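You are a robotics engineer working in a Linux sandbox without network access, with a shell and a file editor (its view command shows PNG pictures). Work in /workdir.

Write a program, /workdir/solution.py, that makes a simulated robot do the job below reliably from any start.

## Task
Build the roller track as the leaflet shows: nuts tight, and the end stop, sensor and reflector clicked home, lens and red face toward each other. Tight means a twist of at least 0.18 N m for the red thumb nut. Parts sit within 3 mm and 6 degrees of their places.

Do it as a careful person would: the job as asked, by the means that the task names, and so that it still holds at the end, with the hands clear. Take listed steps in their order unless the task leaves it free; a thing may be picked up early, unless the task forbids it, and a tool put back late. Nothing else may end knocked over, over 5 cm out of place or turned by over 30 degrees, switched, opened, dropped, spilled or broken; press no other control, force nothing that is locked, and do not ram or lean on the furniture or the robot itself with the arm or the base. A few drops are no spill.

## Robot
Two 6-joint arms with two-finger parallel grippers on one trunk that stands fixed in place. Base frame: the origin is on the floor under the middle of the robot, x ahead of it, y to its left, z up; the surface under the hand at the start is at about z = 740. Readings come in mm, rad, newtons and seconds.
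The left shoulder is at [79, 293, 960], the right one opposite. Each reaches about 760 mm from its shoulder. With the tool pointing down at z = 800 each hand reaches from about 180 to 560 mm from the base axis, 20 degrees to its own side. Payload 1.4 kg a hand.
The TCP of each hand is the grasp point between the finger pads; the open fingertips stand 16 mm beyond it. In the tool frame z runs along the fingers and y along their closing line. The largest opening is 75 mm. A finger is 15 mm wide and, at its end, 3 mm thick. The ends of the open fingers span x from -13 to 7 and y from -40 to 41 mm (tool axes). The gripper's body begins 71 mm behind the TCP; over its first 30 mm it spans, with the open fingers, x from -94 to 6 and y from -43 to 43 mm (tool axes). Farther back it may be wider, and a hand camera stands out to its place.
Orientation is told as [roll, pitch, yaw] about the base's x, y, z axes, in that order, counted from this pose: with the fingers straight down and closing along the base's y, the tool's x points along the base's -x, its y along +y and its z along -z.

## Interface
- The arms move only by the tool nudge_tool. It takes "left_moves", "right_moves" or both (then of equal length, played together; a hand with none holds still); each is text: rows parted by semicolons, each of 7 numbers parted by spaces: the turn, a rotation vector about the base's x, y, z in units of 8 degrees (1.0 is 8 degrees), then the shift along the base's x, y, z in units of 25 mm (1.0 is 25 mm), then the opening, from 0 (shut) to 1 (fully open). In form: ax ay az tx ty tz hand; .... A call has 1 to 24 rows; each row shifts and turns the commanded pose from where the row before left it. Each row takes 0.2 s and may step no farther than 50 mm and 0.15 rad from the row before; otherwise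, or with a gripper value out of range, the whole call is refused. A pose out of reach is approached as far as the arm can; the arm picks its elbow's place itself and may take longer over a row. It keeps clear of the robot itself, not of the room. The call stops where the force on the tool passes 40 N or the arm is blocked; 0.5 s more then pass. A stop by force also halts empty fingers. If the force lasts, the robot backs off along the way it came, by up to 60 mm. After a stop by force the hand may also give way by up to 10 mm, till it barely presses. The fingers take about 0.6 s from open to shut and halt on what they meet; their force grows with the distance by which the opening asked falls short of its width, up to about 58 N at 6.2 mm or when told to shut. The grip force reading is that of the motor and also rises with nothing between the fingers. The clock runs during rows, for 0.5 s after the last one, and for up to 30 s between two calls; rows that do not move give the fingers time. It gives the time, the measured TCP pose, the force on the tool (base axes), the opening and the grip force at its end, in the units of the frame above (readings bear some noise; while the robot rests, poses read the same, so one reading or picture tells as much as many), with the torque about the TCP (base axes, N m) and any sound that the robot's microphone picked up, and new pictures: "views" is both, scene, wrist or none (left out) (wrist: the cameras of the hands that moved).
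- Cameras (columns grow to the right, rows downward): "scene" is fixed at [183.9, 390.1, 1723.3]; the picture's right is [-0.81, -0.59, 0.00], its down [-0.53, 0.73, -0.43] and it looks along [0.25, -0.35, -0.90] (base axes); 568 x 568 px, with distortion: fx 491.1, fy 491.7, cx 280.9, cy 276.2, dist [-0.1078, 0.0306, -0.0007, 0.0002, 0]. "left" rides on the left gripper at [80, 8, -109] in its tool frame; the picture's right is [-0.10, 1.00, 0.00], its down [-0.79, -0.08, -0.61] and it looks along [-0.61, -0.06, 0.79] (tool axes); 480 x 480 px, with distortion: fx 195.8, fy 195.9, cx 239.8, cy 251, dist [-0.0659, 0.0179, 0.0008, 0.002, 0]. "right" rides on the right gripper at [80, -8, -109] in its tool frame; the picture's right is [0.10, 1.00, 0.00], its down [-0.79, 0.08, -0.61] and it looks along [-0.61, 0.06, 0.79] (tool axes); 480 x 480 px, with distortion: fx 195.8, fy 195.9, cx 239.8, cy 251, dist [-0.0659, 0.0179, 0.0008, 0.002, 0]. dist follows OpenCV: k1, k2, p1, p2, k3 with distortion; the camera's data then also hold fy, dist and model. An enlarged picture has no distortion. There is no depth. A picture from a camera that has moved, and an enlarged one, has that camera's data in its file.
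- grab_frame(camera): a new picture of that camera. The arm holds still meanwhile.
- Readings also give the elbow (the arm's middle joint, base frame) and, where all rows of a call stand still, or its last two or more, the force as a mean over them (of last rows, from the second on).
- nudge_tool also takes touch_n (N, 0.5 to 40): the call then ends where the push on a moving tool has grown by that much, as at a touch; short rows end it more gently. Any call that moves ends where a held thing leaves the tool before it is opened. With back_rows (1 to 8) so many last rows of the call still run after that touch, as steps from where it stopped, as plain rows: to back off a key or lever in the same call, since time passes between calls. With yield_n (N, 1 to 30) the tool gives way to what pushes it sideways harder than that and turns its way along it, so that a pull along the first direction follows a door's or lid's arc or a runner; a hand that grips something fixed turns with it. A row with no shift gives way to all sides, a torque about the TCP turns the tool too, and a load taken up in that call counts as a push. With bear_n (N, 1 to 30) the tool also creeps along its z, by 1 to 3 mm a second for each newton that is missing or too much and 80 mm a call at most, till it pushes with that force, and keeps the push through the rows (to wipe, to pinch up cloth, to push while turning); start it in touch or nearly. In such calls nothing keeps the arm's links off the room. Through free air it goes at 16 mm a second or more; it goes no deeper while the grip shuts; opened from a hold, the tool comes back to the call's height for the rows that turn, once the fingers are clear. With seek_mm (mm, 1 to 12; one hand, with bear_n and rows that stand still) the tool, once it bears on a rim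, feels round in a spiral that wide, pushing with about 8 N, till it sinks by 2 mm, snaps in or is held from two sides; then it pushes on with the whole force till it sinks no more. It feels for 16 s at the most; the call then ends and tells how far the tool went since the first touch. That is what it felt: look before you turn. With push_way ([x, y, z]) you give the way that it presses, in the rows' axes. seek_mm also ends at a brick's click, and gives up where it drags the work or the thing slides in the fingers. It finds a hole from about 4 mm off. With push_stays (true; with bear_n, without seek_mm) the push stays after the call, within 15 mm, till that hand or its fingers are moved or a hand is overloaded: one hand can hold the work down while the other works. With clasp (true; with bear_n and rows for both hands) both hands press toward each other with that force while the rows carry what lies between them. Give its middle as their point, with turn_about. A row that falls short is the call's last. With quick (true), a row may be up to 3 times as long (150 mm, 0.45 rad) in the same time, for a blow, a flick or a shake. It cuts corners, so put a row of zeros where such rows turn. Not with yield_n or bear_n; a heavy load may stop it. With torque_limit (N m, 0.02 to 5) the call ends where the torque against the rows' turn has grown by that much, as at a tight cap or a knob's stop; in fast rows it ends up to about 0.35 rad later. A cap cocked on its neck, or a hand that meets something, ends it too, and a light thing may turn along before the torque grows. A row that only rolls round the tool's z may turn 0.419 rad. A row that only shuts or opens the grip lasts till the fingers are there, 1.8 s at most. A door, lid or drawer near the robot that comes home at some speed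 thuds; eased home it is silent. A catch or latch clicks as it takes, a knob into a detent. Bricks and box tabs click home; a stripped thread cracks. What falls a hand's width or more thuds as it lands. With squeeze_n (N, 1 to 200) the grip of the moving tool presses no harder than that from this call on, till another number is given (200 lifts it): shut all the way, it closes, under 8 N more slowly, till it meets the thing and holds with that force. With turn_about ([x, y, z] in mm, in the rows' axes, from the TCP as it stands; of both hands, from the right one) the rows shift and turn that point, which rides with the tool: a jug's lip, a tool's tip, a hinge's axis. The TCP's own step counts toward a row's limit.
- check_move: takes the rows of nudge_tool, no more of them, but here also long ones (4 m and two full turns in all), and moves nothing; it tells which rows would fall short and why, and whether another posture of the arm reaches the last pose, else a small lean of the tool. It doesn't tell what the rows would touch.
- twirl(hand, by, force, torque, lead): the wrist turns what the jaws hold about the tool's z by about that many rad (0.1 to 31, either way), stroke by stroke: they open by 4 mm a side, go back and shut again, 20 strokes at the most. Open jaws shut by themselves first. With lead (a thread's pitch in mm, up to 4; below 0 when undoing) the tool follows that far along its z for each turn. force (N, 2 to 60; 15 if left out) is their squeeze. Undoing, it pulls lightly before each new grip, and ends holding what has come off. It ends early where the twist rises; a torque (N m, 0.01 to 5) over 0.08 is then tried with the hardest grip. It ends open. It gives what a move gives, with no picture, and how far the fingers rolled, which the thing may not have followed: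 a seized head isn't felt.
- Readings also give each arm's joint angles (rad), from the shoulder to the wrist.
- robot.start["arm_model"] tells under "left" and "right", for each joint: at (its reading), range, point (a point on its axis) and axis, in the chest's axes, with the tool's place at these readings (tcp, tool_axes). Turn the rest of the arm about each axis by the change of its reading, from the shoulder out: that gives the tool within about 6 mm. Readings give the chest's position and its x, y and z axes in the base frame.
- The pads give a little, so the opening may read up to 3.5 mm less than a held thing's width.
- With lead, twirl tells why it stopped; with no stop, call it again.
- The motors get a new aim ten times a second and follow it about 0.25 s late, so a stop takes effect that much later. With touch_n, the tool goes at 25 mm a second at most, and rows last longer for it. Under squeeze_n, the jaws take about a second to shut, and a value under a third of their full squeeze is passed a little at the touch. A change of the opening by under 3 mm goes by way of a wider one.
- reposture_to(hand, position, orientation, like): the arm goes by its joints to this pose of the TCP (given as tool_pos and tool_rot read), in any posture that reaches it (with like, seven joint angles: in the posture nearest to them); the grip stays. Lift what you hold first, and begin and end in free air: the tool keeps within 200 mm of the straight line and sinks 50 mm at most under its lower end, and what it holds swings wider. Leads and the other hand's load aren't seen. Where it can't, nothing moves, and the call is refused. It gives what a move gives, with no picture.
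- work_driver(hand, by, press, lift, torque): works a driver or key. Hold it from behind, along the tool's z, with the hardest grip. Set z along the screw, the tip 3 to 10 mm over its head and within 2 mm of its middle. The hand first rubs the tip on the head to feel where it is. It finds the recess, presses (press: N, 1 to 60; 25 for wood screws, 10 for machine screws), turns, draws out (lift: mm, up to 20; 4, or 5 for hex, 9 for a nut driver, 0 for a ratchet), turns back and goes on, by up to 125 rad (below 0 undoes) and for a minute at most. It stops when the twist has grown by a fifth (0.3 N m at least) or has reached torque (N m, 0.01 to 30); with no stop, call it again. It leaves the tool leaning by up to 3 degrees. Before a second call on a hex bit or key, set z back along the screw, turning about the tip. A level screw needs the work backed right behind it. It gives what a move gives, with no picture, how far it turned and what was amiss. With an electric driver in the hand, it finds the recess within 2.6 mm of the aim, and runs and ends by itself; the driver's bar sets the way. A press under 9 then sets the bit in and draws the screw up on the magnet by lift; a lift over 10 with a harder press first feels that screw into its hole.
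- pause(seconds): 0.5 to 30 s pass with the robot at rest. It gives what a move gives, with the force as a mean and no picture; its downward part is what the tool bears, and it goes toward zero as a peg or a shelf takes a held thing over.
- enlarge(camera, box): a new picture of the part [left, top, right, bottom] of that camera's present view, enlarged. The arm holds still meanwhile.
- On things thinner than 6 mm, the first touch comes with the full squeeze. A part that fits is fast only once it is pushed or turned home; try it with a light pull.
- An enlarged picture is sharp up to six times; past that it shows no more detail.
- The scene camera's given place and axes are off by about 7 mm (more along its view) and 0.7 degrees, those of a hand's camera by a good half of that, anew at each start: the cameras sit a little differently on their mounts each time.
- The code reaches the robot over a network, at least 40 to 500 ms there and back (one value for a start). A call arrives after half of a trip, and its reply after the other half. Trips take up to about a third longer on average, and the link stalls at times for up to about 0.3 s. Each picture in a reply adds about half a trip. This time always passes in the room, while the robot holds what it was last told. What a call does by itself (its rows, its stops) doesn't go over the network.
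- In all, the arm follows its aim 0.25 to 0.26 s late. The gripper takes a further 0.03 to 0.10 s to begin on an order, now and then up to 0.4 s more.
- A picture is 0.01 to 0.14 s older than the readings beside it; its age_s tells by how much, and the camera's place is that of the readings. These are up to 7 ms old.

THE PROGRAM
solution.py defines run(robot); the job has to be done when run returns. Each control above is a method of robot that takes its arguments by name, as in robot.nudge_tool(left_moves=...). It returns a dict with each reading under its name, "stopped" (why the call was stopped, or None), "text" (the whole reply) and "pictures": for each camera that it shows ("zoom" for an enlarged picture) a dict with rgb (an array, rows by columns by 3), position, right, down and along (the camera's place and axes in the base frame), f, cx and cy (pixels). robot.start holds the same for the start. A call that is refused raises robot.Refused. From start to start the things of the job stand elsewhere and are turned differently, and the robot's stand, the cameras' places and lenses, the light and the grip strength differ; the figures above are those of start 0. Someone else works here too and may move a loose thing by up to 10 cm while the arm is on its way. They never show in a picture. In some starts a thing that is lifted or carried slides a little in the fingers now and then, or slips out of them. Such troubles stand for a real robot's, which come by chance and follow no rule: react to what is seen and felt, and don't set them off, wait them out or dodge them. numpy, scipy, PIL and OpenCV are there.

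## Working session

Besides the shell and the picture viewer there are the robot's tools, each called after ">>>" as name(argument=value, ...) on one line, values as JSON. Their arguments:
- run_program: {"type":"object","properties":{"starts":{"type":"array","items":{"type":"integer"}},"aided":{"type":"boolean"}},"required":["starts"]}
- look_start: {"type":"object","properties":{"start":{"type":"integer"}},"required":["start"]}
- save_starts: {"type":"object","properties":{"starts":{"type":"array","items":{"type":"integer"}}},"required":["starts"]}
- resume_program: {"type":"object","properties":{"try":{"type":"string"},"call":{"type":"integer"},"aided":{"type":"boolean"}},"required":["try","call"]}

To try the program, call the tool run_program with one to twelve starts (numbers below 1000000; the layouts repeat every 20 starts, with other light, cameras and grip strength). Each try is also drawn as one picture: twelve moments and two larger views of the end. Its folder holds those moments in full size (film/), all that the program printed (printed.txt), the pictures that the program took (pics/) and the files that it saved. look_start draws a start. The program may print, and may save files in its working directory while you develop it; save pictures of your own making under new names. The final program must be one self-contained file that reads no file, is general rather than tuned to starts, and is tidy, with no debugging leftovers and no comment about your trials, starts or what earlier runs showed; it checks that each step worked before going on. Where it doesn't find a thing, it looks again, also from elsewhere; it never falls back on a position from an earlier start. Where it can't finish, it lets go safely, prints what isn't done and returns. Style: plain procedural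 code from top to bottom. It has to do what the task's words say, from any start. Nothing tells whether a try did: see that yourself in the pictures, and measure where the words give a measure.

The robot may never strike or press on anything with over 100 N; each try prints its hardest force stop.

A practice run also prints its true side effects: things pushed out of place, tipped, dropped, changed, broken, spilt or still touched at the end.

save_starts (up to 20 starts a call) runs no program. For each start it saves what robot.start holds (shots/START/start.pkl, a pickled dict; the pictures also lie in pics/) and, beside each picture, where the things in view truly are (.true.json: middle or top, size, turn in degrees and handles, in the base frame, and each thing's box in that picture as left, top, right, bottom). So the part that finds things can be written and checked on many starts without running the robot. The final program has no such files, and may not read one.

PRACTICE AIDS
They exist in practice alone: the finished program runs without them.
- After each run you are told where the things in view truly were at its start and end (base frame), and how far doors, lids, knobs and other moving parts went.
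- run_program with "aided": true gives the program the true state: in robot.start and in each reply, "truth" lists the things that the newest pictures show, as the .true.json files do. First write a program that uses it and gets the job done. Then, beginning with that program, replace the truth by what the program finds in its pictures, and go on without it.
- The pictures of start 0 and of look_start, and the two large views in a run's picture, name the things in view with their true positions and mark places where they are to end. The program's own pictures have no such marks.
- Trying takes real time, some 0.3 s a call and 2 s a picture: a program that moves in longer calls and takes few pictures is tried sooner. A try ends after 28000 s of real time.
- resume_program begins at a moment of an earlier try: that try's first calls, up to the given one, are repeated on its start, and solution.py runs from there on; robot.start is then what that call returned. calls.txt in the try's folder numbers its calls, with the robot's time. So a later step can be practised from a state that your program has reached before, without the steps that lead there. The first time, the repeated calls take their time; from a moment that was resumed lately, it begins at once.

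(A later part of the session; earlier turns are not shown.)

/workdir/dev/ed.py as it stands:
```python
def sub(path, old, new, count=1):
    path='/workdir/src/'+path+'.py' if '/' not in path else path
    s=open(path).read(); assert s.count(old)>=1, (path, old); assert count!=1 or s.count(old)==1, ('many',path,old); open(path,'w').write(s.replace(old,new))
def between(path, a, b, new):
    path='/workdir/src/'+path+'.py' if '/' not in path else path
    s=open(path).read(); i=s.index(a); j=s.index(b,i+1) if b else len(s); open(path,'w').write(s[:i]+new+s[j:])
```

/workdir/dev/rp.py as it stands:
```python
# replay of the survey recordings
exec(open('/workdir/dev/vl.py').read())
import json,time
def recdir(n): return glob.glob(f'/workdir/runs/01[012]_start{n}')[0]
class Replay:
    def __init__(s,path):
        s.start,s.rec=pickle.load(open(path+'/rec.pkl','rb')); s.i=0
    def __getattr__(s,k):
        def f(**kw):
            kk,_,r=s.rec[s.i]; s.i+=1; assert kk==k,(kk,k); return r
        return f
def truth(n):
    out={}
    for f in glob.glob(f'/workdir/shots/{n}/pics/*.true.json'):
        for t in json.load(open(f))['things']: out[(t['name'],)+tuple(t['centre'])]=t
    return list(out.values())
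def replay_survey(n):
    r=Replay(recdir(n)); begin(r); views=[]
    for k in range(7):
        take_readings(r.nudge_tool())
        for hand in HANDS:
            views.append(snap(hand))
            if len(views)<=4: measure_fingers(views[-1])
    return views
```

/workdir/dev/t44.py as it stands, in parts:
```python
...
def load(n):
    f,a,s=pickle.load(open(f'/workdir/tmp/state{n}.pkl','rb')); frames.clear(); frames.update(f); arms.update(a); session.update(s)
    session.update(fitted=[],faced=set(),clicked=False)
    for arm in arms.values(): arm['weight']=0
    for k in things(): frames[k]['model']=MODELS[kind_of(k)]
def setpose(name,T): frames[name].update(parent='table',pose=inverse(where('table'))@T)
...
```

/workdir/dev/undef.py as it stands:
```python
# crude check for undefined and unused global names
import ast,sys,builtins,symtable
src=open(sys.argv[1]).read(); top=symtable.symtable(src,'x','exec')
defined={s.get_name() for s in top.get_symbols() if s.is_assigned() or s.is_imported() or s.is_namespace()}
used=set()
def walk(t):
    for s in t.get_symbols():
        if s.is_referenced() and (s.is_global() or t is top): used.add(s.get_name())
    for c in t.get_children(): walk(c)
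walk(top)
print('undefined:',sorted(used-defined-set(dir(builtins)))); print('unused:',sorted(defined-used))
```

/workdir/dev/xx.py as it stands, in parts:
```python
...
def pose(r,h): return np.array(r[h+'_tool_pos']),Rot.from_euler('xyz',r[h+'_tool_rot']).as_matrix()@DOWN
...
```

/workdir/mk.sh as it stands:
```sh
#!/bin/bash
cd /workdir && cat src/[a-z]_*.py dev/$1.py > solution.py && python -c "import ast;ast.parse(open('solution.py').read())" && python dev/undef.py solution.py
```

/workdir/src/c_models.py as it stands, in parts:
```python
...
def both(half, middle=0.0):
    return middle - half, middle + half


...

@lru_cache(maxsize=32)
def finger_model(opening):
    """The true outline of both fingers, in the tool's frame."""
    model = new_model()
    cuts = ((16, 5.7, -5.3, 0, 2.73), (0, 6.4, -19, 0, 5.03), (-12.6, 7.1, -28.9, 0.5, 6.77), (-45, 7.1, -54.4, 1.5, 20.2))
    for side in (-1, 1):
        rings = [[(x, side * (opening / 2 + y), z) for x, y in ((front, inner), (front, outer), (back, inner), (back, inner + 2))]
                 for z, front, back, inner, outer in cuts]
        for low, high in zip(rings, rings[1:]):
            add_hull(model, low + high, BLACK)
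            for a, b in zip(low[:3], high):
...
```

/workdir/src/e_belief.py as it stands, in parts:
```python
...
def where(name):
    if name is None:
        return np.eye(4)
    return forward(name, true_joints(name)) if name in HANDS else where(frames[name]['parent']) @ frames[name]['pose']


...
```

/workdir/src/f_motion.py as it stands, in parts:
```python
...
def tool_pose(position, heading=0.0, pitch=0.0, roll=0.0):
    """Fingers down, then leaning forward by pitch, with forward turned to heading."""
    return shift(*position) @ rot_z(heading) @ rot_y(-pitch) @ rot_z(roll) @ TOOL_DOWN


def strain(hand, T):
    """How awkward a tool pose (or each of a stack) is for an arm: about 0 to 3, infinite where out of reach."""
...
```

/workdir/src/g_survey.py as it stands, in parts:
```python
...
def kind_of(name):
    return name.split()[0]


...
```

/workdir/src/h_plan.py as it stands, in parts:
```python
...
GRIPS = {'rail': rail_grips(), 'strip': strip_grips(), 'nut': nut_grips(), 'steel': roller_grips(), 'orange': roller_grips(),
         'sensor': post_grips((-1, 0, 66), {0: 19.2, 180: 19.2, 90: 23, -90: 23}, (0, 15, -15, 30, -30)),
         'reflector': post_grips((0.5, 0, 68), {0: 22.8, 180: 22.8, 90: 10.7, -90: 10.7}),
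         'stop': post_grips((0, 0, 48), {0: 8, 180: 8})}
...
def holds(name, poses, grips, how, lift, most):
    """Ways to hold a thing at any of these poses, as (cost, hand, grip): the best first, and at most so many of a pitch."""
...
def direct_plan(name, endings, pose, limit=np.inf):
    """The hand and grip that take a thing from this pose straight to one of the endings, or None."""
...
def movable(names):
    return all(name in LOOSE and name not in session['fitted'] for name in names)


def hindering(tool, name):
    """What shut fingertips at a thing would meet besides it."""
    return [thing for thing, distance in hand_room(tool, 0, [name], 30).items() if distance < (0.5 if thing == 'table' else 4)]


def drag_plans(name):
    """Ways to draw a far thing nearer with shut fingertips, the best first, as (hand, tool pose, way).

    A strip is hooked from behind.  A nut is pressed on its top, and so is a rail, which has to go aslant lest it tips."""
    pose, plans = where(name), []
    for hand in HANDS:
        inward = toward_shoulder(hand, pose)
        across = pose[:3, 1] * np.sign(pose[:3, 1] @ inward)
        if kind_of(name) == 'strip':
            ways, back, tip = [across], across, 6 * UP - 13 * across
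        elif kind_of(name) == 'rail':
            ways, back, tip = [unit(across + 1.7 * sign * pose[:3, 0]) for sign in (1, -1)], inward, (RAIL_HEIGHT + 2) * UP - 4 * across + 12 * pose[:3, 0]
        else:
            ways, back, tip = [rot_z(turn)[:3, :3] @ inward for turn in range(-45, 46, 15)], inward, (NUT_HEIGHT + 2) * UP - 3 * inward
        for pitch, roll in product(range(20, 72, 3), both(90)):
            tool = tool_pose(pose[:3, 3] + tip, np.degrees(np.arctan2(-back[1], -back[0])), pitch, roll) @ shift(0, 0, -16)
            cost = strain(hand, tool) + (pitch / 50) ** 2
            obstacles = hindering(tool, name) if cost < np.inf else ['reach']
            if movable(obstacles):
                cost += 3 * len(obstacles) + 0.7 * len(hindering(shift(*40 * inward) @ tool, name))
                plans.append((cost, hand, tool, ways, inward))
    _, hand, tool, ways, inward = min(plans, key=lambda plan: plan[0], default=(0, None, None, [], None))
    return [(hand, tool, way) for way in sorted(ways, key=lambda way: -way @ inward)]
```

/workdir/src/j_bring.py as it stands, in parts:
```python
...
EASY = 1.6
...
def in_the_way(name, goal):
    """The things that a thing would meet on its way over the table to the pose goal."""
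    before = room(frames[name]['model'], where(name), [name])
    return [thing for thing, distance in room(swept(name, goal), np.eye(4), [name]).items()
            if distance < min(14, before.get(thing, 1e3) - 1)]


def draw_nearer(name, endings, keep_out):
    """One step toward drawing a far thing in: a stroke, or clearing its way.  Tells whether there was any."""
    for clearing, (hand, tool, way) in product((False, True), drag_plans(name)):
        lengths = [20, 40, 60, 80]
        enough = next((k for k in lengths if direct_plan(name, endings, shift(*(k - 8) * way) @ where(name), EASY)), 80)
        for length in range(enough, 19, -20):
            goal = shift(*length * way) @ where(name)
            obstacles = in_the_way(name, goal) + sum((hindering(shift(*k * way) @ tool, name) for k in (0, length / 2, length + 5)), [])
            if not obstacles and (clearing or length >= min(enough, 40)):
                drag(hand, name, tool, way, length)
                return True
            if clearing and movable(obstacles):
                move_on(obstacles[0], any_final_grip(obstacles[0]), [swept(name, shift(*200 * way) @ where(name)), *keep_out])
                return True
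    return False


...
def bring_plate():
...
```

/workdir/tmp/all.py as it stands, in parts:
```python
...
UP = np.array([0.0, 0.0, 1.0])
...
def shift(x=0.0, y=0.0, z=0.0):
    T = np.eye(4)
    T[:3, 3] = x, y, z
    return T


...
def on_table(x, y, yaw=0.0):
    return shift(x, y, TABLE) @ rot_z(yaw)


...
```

```bash
cd /workdir && cat > dev/t52.py <<'EOF'
exec(open('/workdir/dev/t44.py').read().split("if __name__")[0])
load(7); bring_plate(); name='strip 2'
print({k:where(k)[:3,3].round().tolist() for k in ('stop','reflector','holder',name)})
for x in (652,632,612):
  setpose(name, on_table(x,-488,88)@shift(0,0,-1)); pose=where(name)
  across=-pose[:3,1]*np.sign(pose[0,1])
  for along in (0,40,-40):
    out=[]
    for pitch in range(8,45,6):
      for roll in both(90):
        tool = tool_pose(pose[:3, 3] + 6 * UP - 13 * across+along*pose[:3,0], np.degrees(np.arctan2(-across[1], -across[0])), pitch, roll) @ shift(0, 0, -16)
        s=strain('right',tool)
        if s<np.inf: out.append(f"{pitch}/{roll:.0f}:{s:.1f}{''.join(k[0] for k in hindering(tool,name))}|{''.join(k[0] for k in hindering(shift(*25*across)@tool,name))}")
    print(x,along,*out)
  print('beg',[(round(c,1),h[0],g['pitch']) for c,h,g in holds(name, [where(name)], GRIPS[kind_of(name)], 'taken', 20, 2)], in_the_way(name,shift(*20*across)@pose))
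EOF
python dev/t52.py | cut -c1-260
```

```text
{'stop': [509.0, -539.0, 745.0], 'reflector': [542.0, -408.0, 745.0], 'holder': [524.0, -476.0, 739.0], 'strip 2': [672.0, -489.0, 739.0]}
652 0 26/90:0.4|s 32/-90:0.7|s 32/90:0.1|rs 38/-90:0.1|srs 38/90:0.1r|rs 44/-90:0.1r|srs 44/90:0.1r|srs
652 40 20/90:1.6|s 26/-90:1.3|s 26/90:0.2|s 32/-90:0.2|s 32/90:0.0|rs 38/-90:0.1|srs 38/90:0.0r|rs 44/-90:0.1r|srs 44/90:0.0r|rs
652 -40 26/90:1.3|s 32/90:0.4|s 38/-90:0.6|ss 38/90:0.3|s 44/-90:0.2|ss 44/90:0.2|ss
beg [] ['strip 1']
632 0 20/90:0.7s|rs 26/-90:0.9s|s 26/90:0.1s|rs 32/-90:0.2s|srs 32/90:0.1rs|rs 38/-90:0.1rs|srs 38/90:0.1rs|rs 44/-90:0.1srs|srs 44/90:0.1rs|srs
632 40 20/-90:2.0s|s 20/90:0.3s|rs 26/-90:0.3s|ss 26/90:0.0s|rs 32/-90:0.1s|srs 32/90:0.0rs|rs 38/-90:0.1srs|srs 38/90:0.0rs|rs 44/-90:0.1srs|srs 44/90:0.1rs|srs
632 -40 20/90:1.9s|s 26/90:0.5s|s 32/-90:0.7s|ss 32/90:0.4s|s 38/-90:0.2s|ss 38/90:0.3s|s 44/-90:0.1ss|ss 44/90:0.3s|ss
beg [(np.float64(3.6), 'r', 0), (np.float64(3.8), 'r', 15), (np.float64(4.7), 'r', 15)] ['strip 1']
612 0 14/90:1.1s|r 20/-90:1.4s| 20/90:0.2rs|r 26/-90:0.2s|s 26/90:0.1rs|r 32/-90:0.1srs|s 32/90:0.1rs|r 38/-90:0.1srs|sr 38/90:0.1rs|r 44/-90:0.1srs|sr 44/90:0.1srs|sr
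612 40 14/90:0.5s|r 20/-90:0.4s| 20/90:0.0rs|r 26/-90:0.1s|s 26/90:0.0rs|r 32/-90:0.1srs|s 32/90:0.0rs|r 38/-90:0.1srs|s 38/90:0.0rs|r 44/-90:0.1srs|s 44/90:0.1srs|sr
612 -40 20/90:0.7s| 26/-90:0.9s|s 26/90:0.4s| 32/-90:0.2ss|s 32/90:0.4s|s 38/-90:0.1ss|s 38/90:0.4s|s 44/-90:0.1ss|s 44/90:0.3ss|s
beg [] ['holder', 'strip 1']
```

```bash
cd /workdir && python - <<'EOF'
exec(open('/workdir/dev/ed.py').read())
between('h_plan', "        for pitch, roll in product(range(20, 72, 3), both(90)):", None, '''        for roll in both(90):
            tools = [tool_pose(pose[:3, 3] + tip, np.degrees(np.arctan2(-back[1], -back[0])), pitch, roll) @ shift(0, 0, -16)
                     for pitch in range(8, 72, 3)]
            costs = strain(hand, np.array(tools)) + (np.arange(8, 72, 3) / 50) ** 2
            usable = [k for k in np.nonzero(costs < np.inf)[0][:7] if movable(hindering(tools[k], name))]
            for k in {*usable[:1], *sorted(usable, key=lambda k: costs[k])[:1]}:
                plans += [(costs[k] - 2 * way @ inward, hand, tools[k], way) for way in ways]
    return [plan[1:] for plan in sorted(plans, key=lambda plan: plan[0])]


''')
sub('j_bring', '''    for clearing, (hand, tool, way) in product((False, True), drag_plans(name)):
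        lengths = [20, 40, 60, 80]
        enough = next((k for k in lengths if direct_plan(name, endings, shift(*(k - 8) * way) @ where(name), EASY)), 80)
        for length in range(enough, 19, -20):
            goal = shift(*length * way) @ where(name)
            obstacles = in_the_way(name, goal) + sum((hindering(shift(*k * way) @ tool, name) for k in (0, length / 2, length + 5)), [])
''', '''    @lru_cache
    def far_enough(*way):
        return next((k for k in (20, 40, 60) if direct_plan(name, endings, shift(*(k - 8) * np.array(way)) @ where(name), EASY)), 80)

    for clearing, (hand, tool, way) in product((False, True), drag_plans(name)):
        enough = far_enough(*way)
        for length in range(enough, 19, -20):
            obstacles = in_the_way(name, shift(*length * way) @ where(name))
            obstacles += [thing for k in (0, length / 2, length + 5) for thing in hindering(shift(*k * way) @ tool, name)]
''')
EOF
python dev/t51.py 7 | cut -c1-300; (python dev/t44.py 0 1 2 3 4 5 6 7 8 9 > tmp/t44a.txt 2>&1 &) ; python dev/t44.py 10 11 12 13 14 15 16 17 18 19 > tmp/t44b.txt 2>&1; sleep 25; cat tmp/t44a.txt tmp/t44b.txt | grep -e '!' -e Error -e 'rail.*drag' | cut -c1-250; grep -h '^ *[0-9]* s$' tmp/t44?.txt | tr -d '\n'
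```

```text
     30 s     34 s     36 s     45 s     36 s     28 s     32 s     46 s     34 s     43 s     39 s     40 s     34 s     32 s     37 s     36 s     38 s     44 s     37 s     32 s
```

```bash
cd /workdir && ./mk.sh s4 && rm -rf tmp/src_029 && cp -r src tmp/src_029
```

```text
undefined: []
unused: ['on_table', 'run', 'sigmas_of', 'wrap']
```

>>> run_program(starts=[0,3,5,7,11,16])

```text
start 0: the program ran to its end; ended at 1879 s after 1207 calls; force stops 1, the hardest at 40 N; side effects: none; picture: runs/029_start0/film.png
truly, at the start (base frame, mm): notched rail middle [576.0, 264.0, 757.0], turned 90.0 degrees; guide strip middle [585.0, -435.0, 746.0], turned -91.0 degrees; notched rail middle [690.0, 228.0, 757.0], turned -92.0 degrees; guide strip middle [633.0, -439.0, 746.0], turned -85.0 degrees; steel roller middle [447.0, 334.0, 760.0], turned -87.0 degrees; steel roller middle [443.0, 406.0, 760.0], turned -87.0 degrees; steel roller middle [453.0, 191.0, 760.0], turned -87.0 degrees; steel roller middle [448.0, 298.0, 760.0], turned -87.0 degrees; orange roller middle [451.0, 227.0, 760.0], turned -87.0 degrees; steel roller middle [450.0, 263.0, 760.0], turned -87.0 degrees; orange roller middle [445.0, 370.0, 760.0], turned -87.0 degrees; red thumb nut middle [714.0, -304.0, 747.0], turned -17.0 degrees; red thumb nut middle [729.0, -128.0, 747.0], turned 149.0 degrees; red thumb nut middle [324.0, -303.0, 747.0], turned 20.0 degrees; red thumb nut middle [429.0, -575.0, 747.0], turned -2.0 degrees; end stop middle [428.0, -454.0, 776.0], turned -89.0 degrees
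truly, at the end (base frame, mm): notched rail middle [496.0, -80.0, 769.0], turned 91.0 degrees; guide strip middle [495.0, -79.0, 792.0], turned 92.0 degrees; notched rail middle [371.0, -83.0, 769.0], turned -88.0 degrees; guide strip middle [371.0, -83.0, 792.0], turned 92.0 degrees; steel roller middle [431.0, -18.0, 779.0], turned -88.0 degrees; steel roller middle [429.0, 14.0, 779.0], turned -88.0 degrees; steel roller middle [435.0, -146.0, 779.0], turned -88.0 degrees; steel roller middle [431.0, -50.0, 779.0], turned -89.0 degrees; orange roller middle [434.0, -178.0, 779.0], turned -88.0 degrees; steel roller middle [434.0, -82.0, 779.0], turned -89.0 degrees; orange roller middle [432.0, -114.0, 779.0], turned -88.0 degrees; red thumb nut middle [714.0, -304.0, 747.0], turned -17.0 degrees; red thumb nut middle [729.0, -128.0, 747.0], turned 149.0 degrees; red thumb nut middle [492.0, 46.0, 805.0], turned -52.0 degrees; red thumb nut middle [429.0, -575.0, 747.0], turned -2.0 degrees; end stop middle [428.0, -454.0, 776.0], turned -89.0 degrees
ion.py", line 2050, in confirm
    raise Trouble(f'the {name} has not stayed in its place')
<run_path>.Trouble: the nut 1 has not stayed in its place

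real 2533 s

start 3: the program ran to its end; ended at 1532 s after 1176 calls; force stops 0; side effects: track guide1 is still touched; picture: runs/029_start3/film.png
truly, at the start (base frame, mm): notched rail middle [620.0, 411.0, 757.0], turned -80.0 degrees; guide strip middle [614.0, -284.0, 746.0], turned -85.0 degrees; notched rail middle [732.0, 413.0, 757.0], turned -91.0 degrees; guide strip middle [689.0, -302.0, 746.0], turned -84.0 degrees; steel roller middle [470.0, 443.0, 760.0], turned -101.0 degrees; steel roller middle [483.0, 514.0, 760.0], turned -101.0 degrees; steel roller middle [444.0, 302.0, 760.0], turned -101.0 degrees; steel roller middle [463.0, 408.0, 760.0], turned -101.0 degrees; orange roller middle [450.0, 337.0, 760.0], turned -101.0 degrees; steel roller middle [457.0, 373.0, 760.0], turned -101.0 degrees; orange roller middle [477.0, 478.0, 760.0], turned -101.0 degrees; red thumb nut middle [405.0, -258.0, 747.0], turned 15.0 degrees; red thumb nut middle [417.0, -99.0, 747.0], turned -89.0 degrees; red thumb nut middle [549.0, -430.0, 747.0], turned 40.0 degrees; red thumb nut middle [543.0, -221.0, 747.0], turned -170.0 degrees; end stop middle [475.0, -305.0, 776.0], turned -90.0 degrees
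truly, at the end (base frame, mm): notched rail middle [490.0, 75.0, 769.0], turned 91.0 degrees; guide strip middle [488.0, 67.0, 820.0], turned 92.0 degrees; notched rail middle [365.0, 73.0, 769.0], turned 91.0 degrees; guide strip middle [689.0, -302.0, 746.0], turned -84.0 degrees; steel roller middle [425.0, 137.0, 779.0], turned -89.0 degrees; steel roller middle [424.0, 170.0, 779.0], turned -89.0 degrees; steel roller middle [427.0, 10.0, 779.0], turned -89.0 degrees; steel roller middle [425.0, 106.0, 779.0], turned -89.0 degrees; orange roller middle [427.0, -23.0, 779.0], turned -89.0 degrees; steel roller middle [426.0, 74.0, 779.0], turned -89.0 degrees; orange roller middle [428.0, 42.0, 779.0], turned -89.0 degrees; red thumb nut middle [405.0, -258.0, 747.0], turned 15.0 degrees; red thumb nut middle [403.0, -146.0, 747.0], turned -105.0 degrees; red thumb nut middle [496.0, -484.0, 747.0], turned 39.0 degrees; red thumb nut middle [360.0, -285.0, 747.0], turned 11.0 degrees; end stop middle [475.0, -305.0, 776.0], turned -90.0 degrees
^^^^^^^^^^^^
  File "solution.py", line 1953, in enter
    raise Trouble(f'the {name} does not go in')
<run_path>.Trouble: the strip 1 does not go in

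real 2268 s

start 5: the program ran to its end; ended at 1687 s after 1222 calls; force stops 0; side effects: track stop is still touched; picture: runs/029_start5/film.png
truly, at the start (base frame, mm): notched rail middle [566.0, 374.0, 757.0], turned -92.0 degrees; guide strip middle [590.0, -422.0, 746.0], turned 93.0 degrees; notched rail middle [642.0, 456.0, 757.0], turned 74.0 degrees; guide strip middle [754.0, -376.0, 746.0], turned 141.0 degrees; steel roller middle [437.0, 427.0, 760.0], turned -104.0 degrees; steel roller middle [455.0, 496.0, 760.0], turned -104.0 degrees; steel roller middle [402.0, 288.0, 760.0], turned -104.0 degrees; steel roller middle [428.0, 392.0, 760.0], turned -104.0 degrees; orange roller middle [411.0, 322.0, 760.0], turned -104.0 degrees; steel roller middle [420.0, 358.0, 760.0], turned -104.0 degrees; orange roller middle [446.0, 462.0, 760.0], turned -104.0 degrees; red thumb nut middle [519.0, -349.0, 747.0], turned 129.0 degrees; red thumb nut middle [562.0, -224.0, 747.0], turned -162.0 degrees; red thumb nut middle [349.0, -242.0, 747.0], turned -8.0 degrees; red thumb nut middle [500.0, -428.0, 747.0], turned -98.0 degrees; end stop middle [417.0, -326.0, 776.0], turned -91.0 degrees
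truly, at the end (base frame, mm): notched rail middle [521.0, 23.0, 769.0], turned 90.0 degrees; guide strip middle [522.0, 21.0, 792.0], turned -89.0 degrees; notched rail middle [397.0, 22.0, 769.0], turned -90.0 degrees; guide strip middle [397.0, 20.0, 792.0], turned -90.0 degrees; steel roller middle [457.0, 86.0, 779.0], turned -90.0 degrees; steel roller middle [456.0, 118.0, 779.0], turned -90.0 degrees; steel roller middle [458.0, -41.0, 779.0], turned -90.0 degrees; steel roller middle [457.0, 55.0, 779.0], turned -90.0 degrees; orange roller middle [458.0, -73.0, 779.0], turned -90.0 degrees; steel roller middle [457.0, 23.0, 779.0], turned -90.0 degrees; orange roller middle [457.0, -9.0, 779.0], turned 90.0 degrees; red thumb nut middle [397.0, 146.0, 805.0], turned -151.0 degrees; red thumb nut middle [521.0, 147.0, 805.0], turned -2.0 degrees; red thumb nut middle [399.0, -104.0, 805.0], turned -173.0 degrees; end stop middle [461.0, -135.0, 782.0], turned -89.0 degrees; red reflector middle [419.0, -191.0, 786.0], turned -91.0 degrees
^^^^^^^^^^
  File "solution.py", line 1978, in click_home
    raise Trouble(f'the {name} does not click')
<run_path>.Trouble: the stop does not click

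real 2670 s

start 7: the program ran to its end; ended at 329 s after 214 calls; force stops 1, the hardest at 40 N; side effects: none; picture: runs/029_start7/film.png
truly, at the start (base frame, mm): notched rail middle [500.0, 407.0, 757.0], turned 8.0 degrees; guide strip middle [648.0, -468.0, 746.0], turned -93.0 degrees; notched rail middle [810.0, 236.0, 757.0], turned -92.0 degrees; guide strip middle [693.0, -475.0, 746.0], turned -91.0 degrees; steel roller middle [504.0, 231.0, 760.0], turned -88.0 degrees; steel roller middle [501.0, 303.0, 760.0], turned -88.0 degrees; steel roller middle [509.0, 88.0, 760.0], turned -88.0 degrees; steel roller middle [505.0, 195.0, 760.0], turned -88.0 degrees; orange roller middle [508.0, 123.0, 760.0], turned -88.0 degrees; steel roller middle [506.0, 160.0, 760.0], turned -88.0 degrees; orange roller middle [502.0, 267.0, 760.0], turned -88.0 degrees; red thumb nut middle [783.0, -470.0, 747.0], turned 27.0 degrees; red thumb nut middle [459.0, -390.0, 747.0], turned 68.0 degrees; red thumb nut middle [378.0, -319.0, 747.0], turned -141.0 degrees; red thumb nut middle [757.0, -418.0, 747.0], turned -14.0 degrees; end stop middle [531.0, -528.0, 776.0], turned -103.0 degrees
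truly, at the end (base frame, mm): notched rail middle [502.0, -132.0, 769.0], turned -90.0 degrees; guide strip middle [648.0, -468.0, 746.0], turned -93.0 degrees; notched rail middle [818.0, 250.0, 757.0], turned -92.0 degrees; guide strip middle [693.0, -475.0, 746.0], turned -91.0 degrees; steel roller middle [504.0, 231.0, 760.0], turned -88.0 degrees; steel roller middle [501.0, 303.0, 760.0], turned -88.0 degrees; steel roller middle [509.0, 88.0, 760.0], turned -88.0 degrees; steel roller middle [505.0, 195.0, 760.0], turned -88.0 degrees; orange roller middle [508.0, 123.0, 760.0], turned -88.0 degrees; steel roller middle [506.0, 160.0, 760.0], turned -88.0 degrees; orange roller middle [502.0, 267.0, 760.0], turned -88.0 degrees; red thumb nut middle [783.0, -470.0, 747.0], turned 27.0 degrees; red thumb nut middle [459.0, -390.0, 747.0], turned 68.0 degrees; red thumb nut middle [369.0, -393.0, 747.0], turned 55.0 degrees; red thumb nut middle [757.0, -418.0, 747.0], turned -14.0 degrees; end stop middle [531.0, -528.0, 776.0], turned -103.0 degrees
solution.py", line 1823, in move_on
    raise Trouble(f'there is no way to fetch the {name}')
<run_path>.Trouble: there is no way to fetch the rail 2

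real 398 s

start 11: the program ran to its end; ended at 253 s after 162 calls; force stops 0; side effects: none; picture: runs/029_start11/film.png
truly, at the start (base frame, mm): notched rail middle [637.0, 365.0, 757.0], turned 94.0 degrees; guide strip middle [635.0, -325.0, 746.0], turned -89.0 degrees; notched rail middle [796.0, 428.0, 757.0], turned -111.0 degrees; guide strip middle [680.0, -319.0, 746.0], turned 91.0 degrees; steel roller middle [467.0, 399.0, 760.0], turned -77.0 degrees; steel roller middle [450.0, 469.0, 760.0], turned -77.0 degrees; steel roller middle [500.0, 260.0, 760.0], turned -77.0 degrees; steel roller middle [475.0, 364.0, 760.0], turned -77.0 degrees; orange roller middle [492.0, 294.0, 760.0], turned -77.0 degrees; steel roller middle [484.0, 330.0, 760.0], turned -77.0 degrees; orange roller middle [459.0, 434.0, 760.0], turned -77.0 degrees; red thumb nut middle [580.0, -370.0, 747.0], turned 58.0 degrees; red thumb nut middle [534.0, -257.0, 747.0], turned -153.0 degrees; red thumb nut middle [382.0, -220.0, 747.0], turned 134.0 degrees; red thumb nut middle [459.0, -405.0, 747.0], turned 120.0 degrees; end stop middle [455.0, -340.0, 776.0], turned -89.0 degrees
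truly, at the end (base frame, mm): notched rail middle [506.0, 22.0, 769.0], turned 91.0 degrees; guide strip middle [635.0, -325.0, 746.0], turned -89.0 degrees; notched rail middle [768.0, 396.0, 748.0], turned -109.0 degrees; guide strip middle [680.0, -319.0, 746.0], turned 91.0 degrees; steel roller middle [467.0, 399.0, 760.0], turned -77.0 degrees; steel roller middle [450.0, 469.0, 760.0], turned -77.0 degrees; steel roller middle [500.0, 260.0, 760.0], turned -77.0 degrees; steel roller middle [475.0, 364.0, 760.0], turned -77.0 degrees; orange roller middle [492.0, 294.0, 760.0], turned -77.0 degrees; steel roller middle [484.0, 330.0, 760.0], turned -77.0 degrees; orange roller middle [459.0, 434.0, 760.0], turned -77.0 degrees; red thumb nut middle [580.0, -370.0, 747.0], turned 58.0 degrees; red thumb nut middle [534.0, -257.0, 747.0], turned -153.0 degrees; red thumb nut middle [382.0, -220.0, 747.0], turned 134.0 degrees; red thumb nut middle [459.0, -405.0, 747.0], turned 120.0 degrees; end stop middle [455.0, -340.0, 776.0], turned -89.0 degrees
~~~~~^^^^^^^^^^^^
  File "solution.py", line 1613, in check_place
    raise Trouble(f'the {name} had moved')
<run_path>.Trouble: the rail 2 had moved

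real 323 s

start 16: the program ran to its end; ended at 1108 s after 968 calls; force stops 0; side effects: track guide1 is still touched; picture: runs/029_start16/film.png
truly, at the start (base frame, mm): notched rail middle [559.0, 417.0, 757.0], turned 91.0 degrees; guide strip middle [570.0, -260.0, 746.0], turned -87.0 degrees; notched rail middle [628.0, 419.0, 757.0], turned -84.0 degrees; guide strip middle [706.0, -351.0, 746.0], turned -104.0 degrees; steel roller middle [430.0, 441.0, 760.0], turned -93.0 degrees; steel roller middle [433.0, 513.0, 760.0], turned -93.0 degrees; steel roller middle [423.0, 298.0, 760.0], turned -93.0 degrees; steel roller middle [428.0, 405.0, 760.0], turned -93.0 degrees; orange roller middle [425.0, 333.0, 760.0], turned -93.0 degrees; steel roller middle [427.0, 370.0, 760.0], turned -93.0 degrees; orange roller middle [431.0, 477.0, 760.0], turned -93.0 degrees; red thumb nut middle [491.0, -410.0, 747.0], turned 111.0 degrees; red thumb nut middle [505.0, -202.0, 747.0], turned 148.0 degrees; red thumb nut middle [348.0, -296.0, 747.0], turned 111.0 degrees; red thumb nut middle [507.0, -271.0, 747.0], turned -119.0 degrees; end stop middle [425.0, -305.0, 776.0], turned -90.0 degrees
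truly, at the end (base frame, mm): notched rail middle [487.0, 71.0, 769.0], turned -90.0 degrees; guide strip middle [486.0, 65.0, 816.0], turned -89.0 degrees; notched rail middle [363.0, 73.0, 769.0], turned -90.0 degrees; guide strip middle [706.0, -351.0, 746.0], turned -104.0 degrees; steel roller middle [425.0, 136.0, 779.0], turned -90.0 degrees; steel roller middle [425.0, 168.0, 779.0], turned -90.0 degrees; steel roller middle [423.0, 8.0, 779.0], turned -90.0 degrees; steel roller middle [426.0, 104.0, 779.0], turned -90.0 degrees; orange roller middle [423.0, -24.0, 779.0], turned -90.0 degrees; steel roller middle [426.0, 72.0, 779.0], turned -91.0 degrees; orange roller middle [424.0, 40.0, 779.0], turned -90.0 degrees; red thumb nut middle [491.0, -410.0, 747.0], turned 111.0 degrees; red thumb nut middle [316.0, -211.0, 747.0], turned -77.0 degrees; red thumb nut middle [348.0, -296.0, 747.0], turned 111.0 degrees; red thumb nut middle [507.0, -451.0, 747.0], turned -147.0 degrees; end stop middle [425.0, -305.0, 776.0], turned -90.0 degrees
^^^^^^^^^^^^
  File "solution.py", line 1953, in enter
    raise Trouble(f'the {name} does not go in')
<run_path>.Trouble: the strip 1 does not go in

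real 1638 s
```

```bash
cd /workdir
for s in 0 3 5 7 11 16; do echo "== $s"; grep -e TROUBLE -e "fitted resume" -e "CHECKPOINT plate" -e "CALL" runs/029_start$s/log.txt | sed 's/CHECKPOINT //; s/ fitted resume at [0-9]*//; s/  */ /g' | cut -c1-130 | awk '{printf "%s; ", $0} END {print ""}' | cut -c1-1500; done
```

```text
== 0
 46 72.8 plate resume at 44;  84 136.2 rail 1;  101 169.0 CALL nudge_tool {'left_moves': 6} -> None | heard: thud ['heard'];  102 169.0 TROUBLE the rail 2 has slipped out;  103 170.6 CALL nudge_tool {'left_moves': 2} -> stopped in row 1 (left hand): the held thing left the tool; the commanded pose is ;  103 170.6 TROUBLE the arm did not get there: stopped in row 1 (left hand): the held thing left the tool; the commanded pose is no;  149 243.8 rail 2;  179 294.4 TROUBLE the steel 2 has not stayed in its place;  206 342.4 steel 2;  234 392.7 TROUBLE the steel 1 has not stayed in its place;  275 456.5 steel 1;  304 506.4 steel 3;  338 561.6 steel 4;  372 617.0 TROUBLE the steel 5 does not go home;  411 669.4 TROUBLE the steel 5 has not stayed in its place;  441 713.1 steel 5;  471 760.5 orange 1;  504 816.1 TROUBLE the orange 2 has not stayed in its place;  529 860.5 orange 2;  655 1031.6 TROUBLE the strip 1 does not go in;  669 1050.3 CALL nudge_tool {'right_moves': 5} -> stopped in row 5 (right hand): the force on the tool passed its limit at 40 N (t;  669 1050.3 TROUBLE the arm did not get there: stopped in row 5 (right hand): the force on the tool passed its limit at 40 N (the ;  670 1051.6 CALL nudge_tool {'right_moves': 2} -> None | stops so far: 1, the hardest at 40 N ['stops so far'];  671 1053.9 CALL nudge_tool {'right_moves': 7} -> None | stops so far: 1, the hardest at 40 N ['stops so far'];  672 1055.2 CALL nudge_tool {'right_moves': 2}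 -> None | stops so far: 1, the
== 3
 68 103.8 plate resume at 66;  93 151.4 TROUBLE the rail 1 had moved;  126 198.9 rail 1;  175 281.0 rail 2;  203 324.0 steel 2;  237 371.5 steel 4;  262 409.7 steel 3;  291 450.9 steel 5;  314 487.0 steel 1;  343 528.1 TROUBLE the orange 1 does not go home;  364 552.9 TROUBLE the orange 1 has not stayed in its place;  396 602.5 orange 1;  426 653.6 orange 2;  613 915.9 TROUBLE the strip 1 does not go home;  730 1041.0 TROUBLE the strip 1 does not go home;  859 1183.1 TROUBLE the strip 1 does not go in;  971 1302.9 TROUBLE the strip 1 does not go in; 1097 1442.7 TROUBLE the strip 1 does not go in; 1176 1531.8 TROUBLE the strip 1 does not go in; 
== 5
 43 55.1 plate resume at 41;  72 99.8 rail 1;  100 142.6 rail 2;  129 182.4 steel 2;  156 219.4 steel 1;  180 253.3 steel 3;  202 285.2 steel 4;  232 325.2 steel 5;  257 360.6 orange 1;  289 405.0 orange 2;  345 474.9 TROUBLE the strip 2 does not go home;  474 595.3 TROUBLE the strip 2 does not go in;  554 671.2 strip 2;  602 741.7 strip 1;  697 908.8 nut 1;  703 920.5 TROUBLE the nut 3 had moved;  813 1096.8 CALL nudge_tool {'left_moves': 4, 'quick': True} -> stopped in row 4 (left hand): the held thing left the tool; the co;  813 1096.8 TROUBLE the arm did not get there: stopped in row 4 (left hand): the held thing left the tool; the commanded pose is n;  824 1115.3 CALL nudge_tool {'left_moves': 4, 'quick': True} -> stopped in row 4 (left hand): the held thing left the tool; the co;  824 1115.3 TROUBLE the arm did not get there: stopped in row 4 (left hand): the held thing left the tool; the commanded pose is n;  836 1135.4 CALL nudge_tool {'left_moves': 4, 'quick': True} -> stopped in row 4 (left hand): the held thing left the tool; the co;  836 1135.4 TROUBLE the arm did not get there: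 stopped in row 4 (left hand): the held thing left the tool; the commanded pose is n;  849 1155.8 nut 3;  980 1367.0 nut 2; 1073 1532.0 CALL nudge_tool {'right_moves': 4, 'quick': True} -> stopped in row 4 (right hand): the held thing left the tool; the ; 1073 1532.0 TROUBLE the arm did not get there: stopped in row 4 (right hand): the held thing left the tool; the commanded pose is ; 1085 
== 7
 26 42.1 TROUBLE the sensor cannot be made out;  97 136.3 plate resume at 95;  122 173.7 rail 1;  139 200.1 TROUBLE the rail 2 had moved;  171 256.1 CALL nudge_tool {'left_moves': 15} -> stopped in row 6 (left hand): the force on the tool passed its limit at 40 N (the;  171 256.1 TROUBLE the arm did not get there: stopped in row 6 (left hand): the force on the tool passed its limit at 40 N (the re;  172 257.1 CALL nudge_tool {'left_moves': 2} -> None | stops so far: 1, the hardest at 40 N ['stops so far'];  173 259.1 CALL nudge_tool {'left_moves': 7} -> None | stops so far: 1, the hardest at 40 N ['stops so far'];  174 262.2 CALL nudge_tool {'left_moves': 11} -> None | stops so far: 1, the hardest at 40 N ['stops so far'];  176 264.4 CALL nudge_tool {'left_moves': 7} -> None | stops so far: 1, the hardest at 40 N ['stops so far'];  178 265.5 CALL nudge_tool {'left_moves': 2} -> None | stops so far: 1, the hardest at 40 N ['stops so far'];  179 267.1 CALL nudge_tool {'left_moves': 5} -> None | stops so far: 1, the hardest at 40 N ['stops so far'];  180 270.7 CALL nudge_tool {'left_moves': 15} -> None | stops so far: 1, the hardest at 40 N ['stops so far'];  181 271.7 CALL nudge_tool {'left_moves': 2} -> None | stops so far: 1, the hardest at 40 N ['stops so far'];  182 273.6 CALL nudge_tool {'left_moves': 7} -> None | stops so far: 1, the hardest at 40 N ['stops so far'];  185 275.7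 CALL nudge_tool {'left_moves': 5} -> None | stops so far: 1, the hardest at 40 N ['stops so far
== 11
 26 46.0 TROUBLE the sensor faces another way;  71 110.3 plate resume at 69;  118 191.1 rail 1;  137 221.6 TROUBLE the rail 2 had moved;  142 227.8 TROUBLE the rail 2 had moved;  147 234.1 TROUBLE the rail 2 had moved;  152 240.3 TROUBLE the rail 2 had moved;  157 246.6 TROUBLE the rail 2 had moved;  162 252.9 TROUBLE the rail 2 had moved; 
== 16
 46 60.2 plate resume at 44;  75 104.6 rail 1;  119 168.5 rail 2;  143 201.8 TROUBLE the steel 2 does not go home;  161 218.3 TROUBLE the steel 2 does not go home;  177 234.4 TROUBLE the steel 2 does not go home;  191 249.9 TROUBLE the steel 2 does not go home;  255 319.9 TROUBLE the steel 2 does not go home;  298 366.1 steel 2;  327 404.7 steel 1;  353 439.3 steel 3;  375 469.8 steel 4;  400 503.2 steel 5;  427 539.6 orange 1;  452 577.3 TROUBLE the orange 2 has not stayed in its place;  482 614.6 orange 2;  554 720.9 TROUBLE the strip 1 does not go home;  647 806.1 TROUBLE the strip 1 does not go in;  723 879.8 TROUBLE the strip 1 does not go in;  747 903.7 TROUBLE the strip 1 does not go home;  869 1015.6 TROUBLE the strip 1 does not go in;  968 1108.4 TROUBLE the strip 1 does not go in; 
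```

```bash
cd /workdir && ls && wc -l src/*.py && ls runs | tail -20
```

```text
dev
lg.sh
mk.sh
pics
runs
shots
solution.py
src
start0
tmp
    90 src/a_head.py
    47 src/b_kin.py
   222 src/c_models.py
   264 src/d_vision.py
   270 src/e_belief.py
   246 src/f_motion.py
   201 src/g_survey.py
   223 src/h_plan.py
   199 src/i_handle.py
   151 src/j_bring.py
   224 src/k_steps.py
    78 src/z_dev.py
  2215 total
015_start8
016_start2
017_start2
018_start2
019_start3
020_start5
021_start3
022_start3
023_start3
024_start3
025_start3
026_start3
027_start3
028_start3
029_start0
029_start11
029_start16
029_start3
029_start5
029_start7
```

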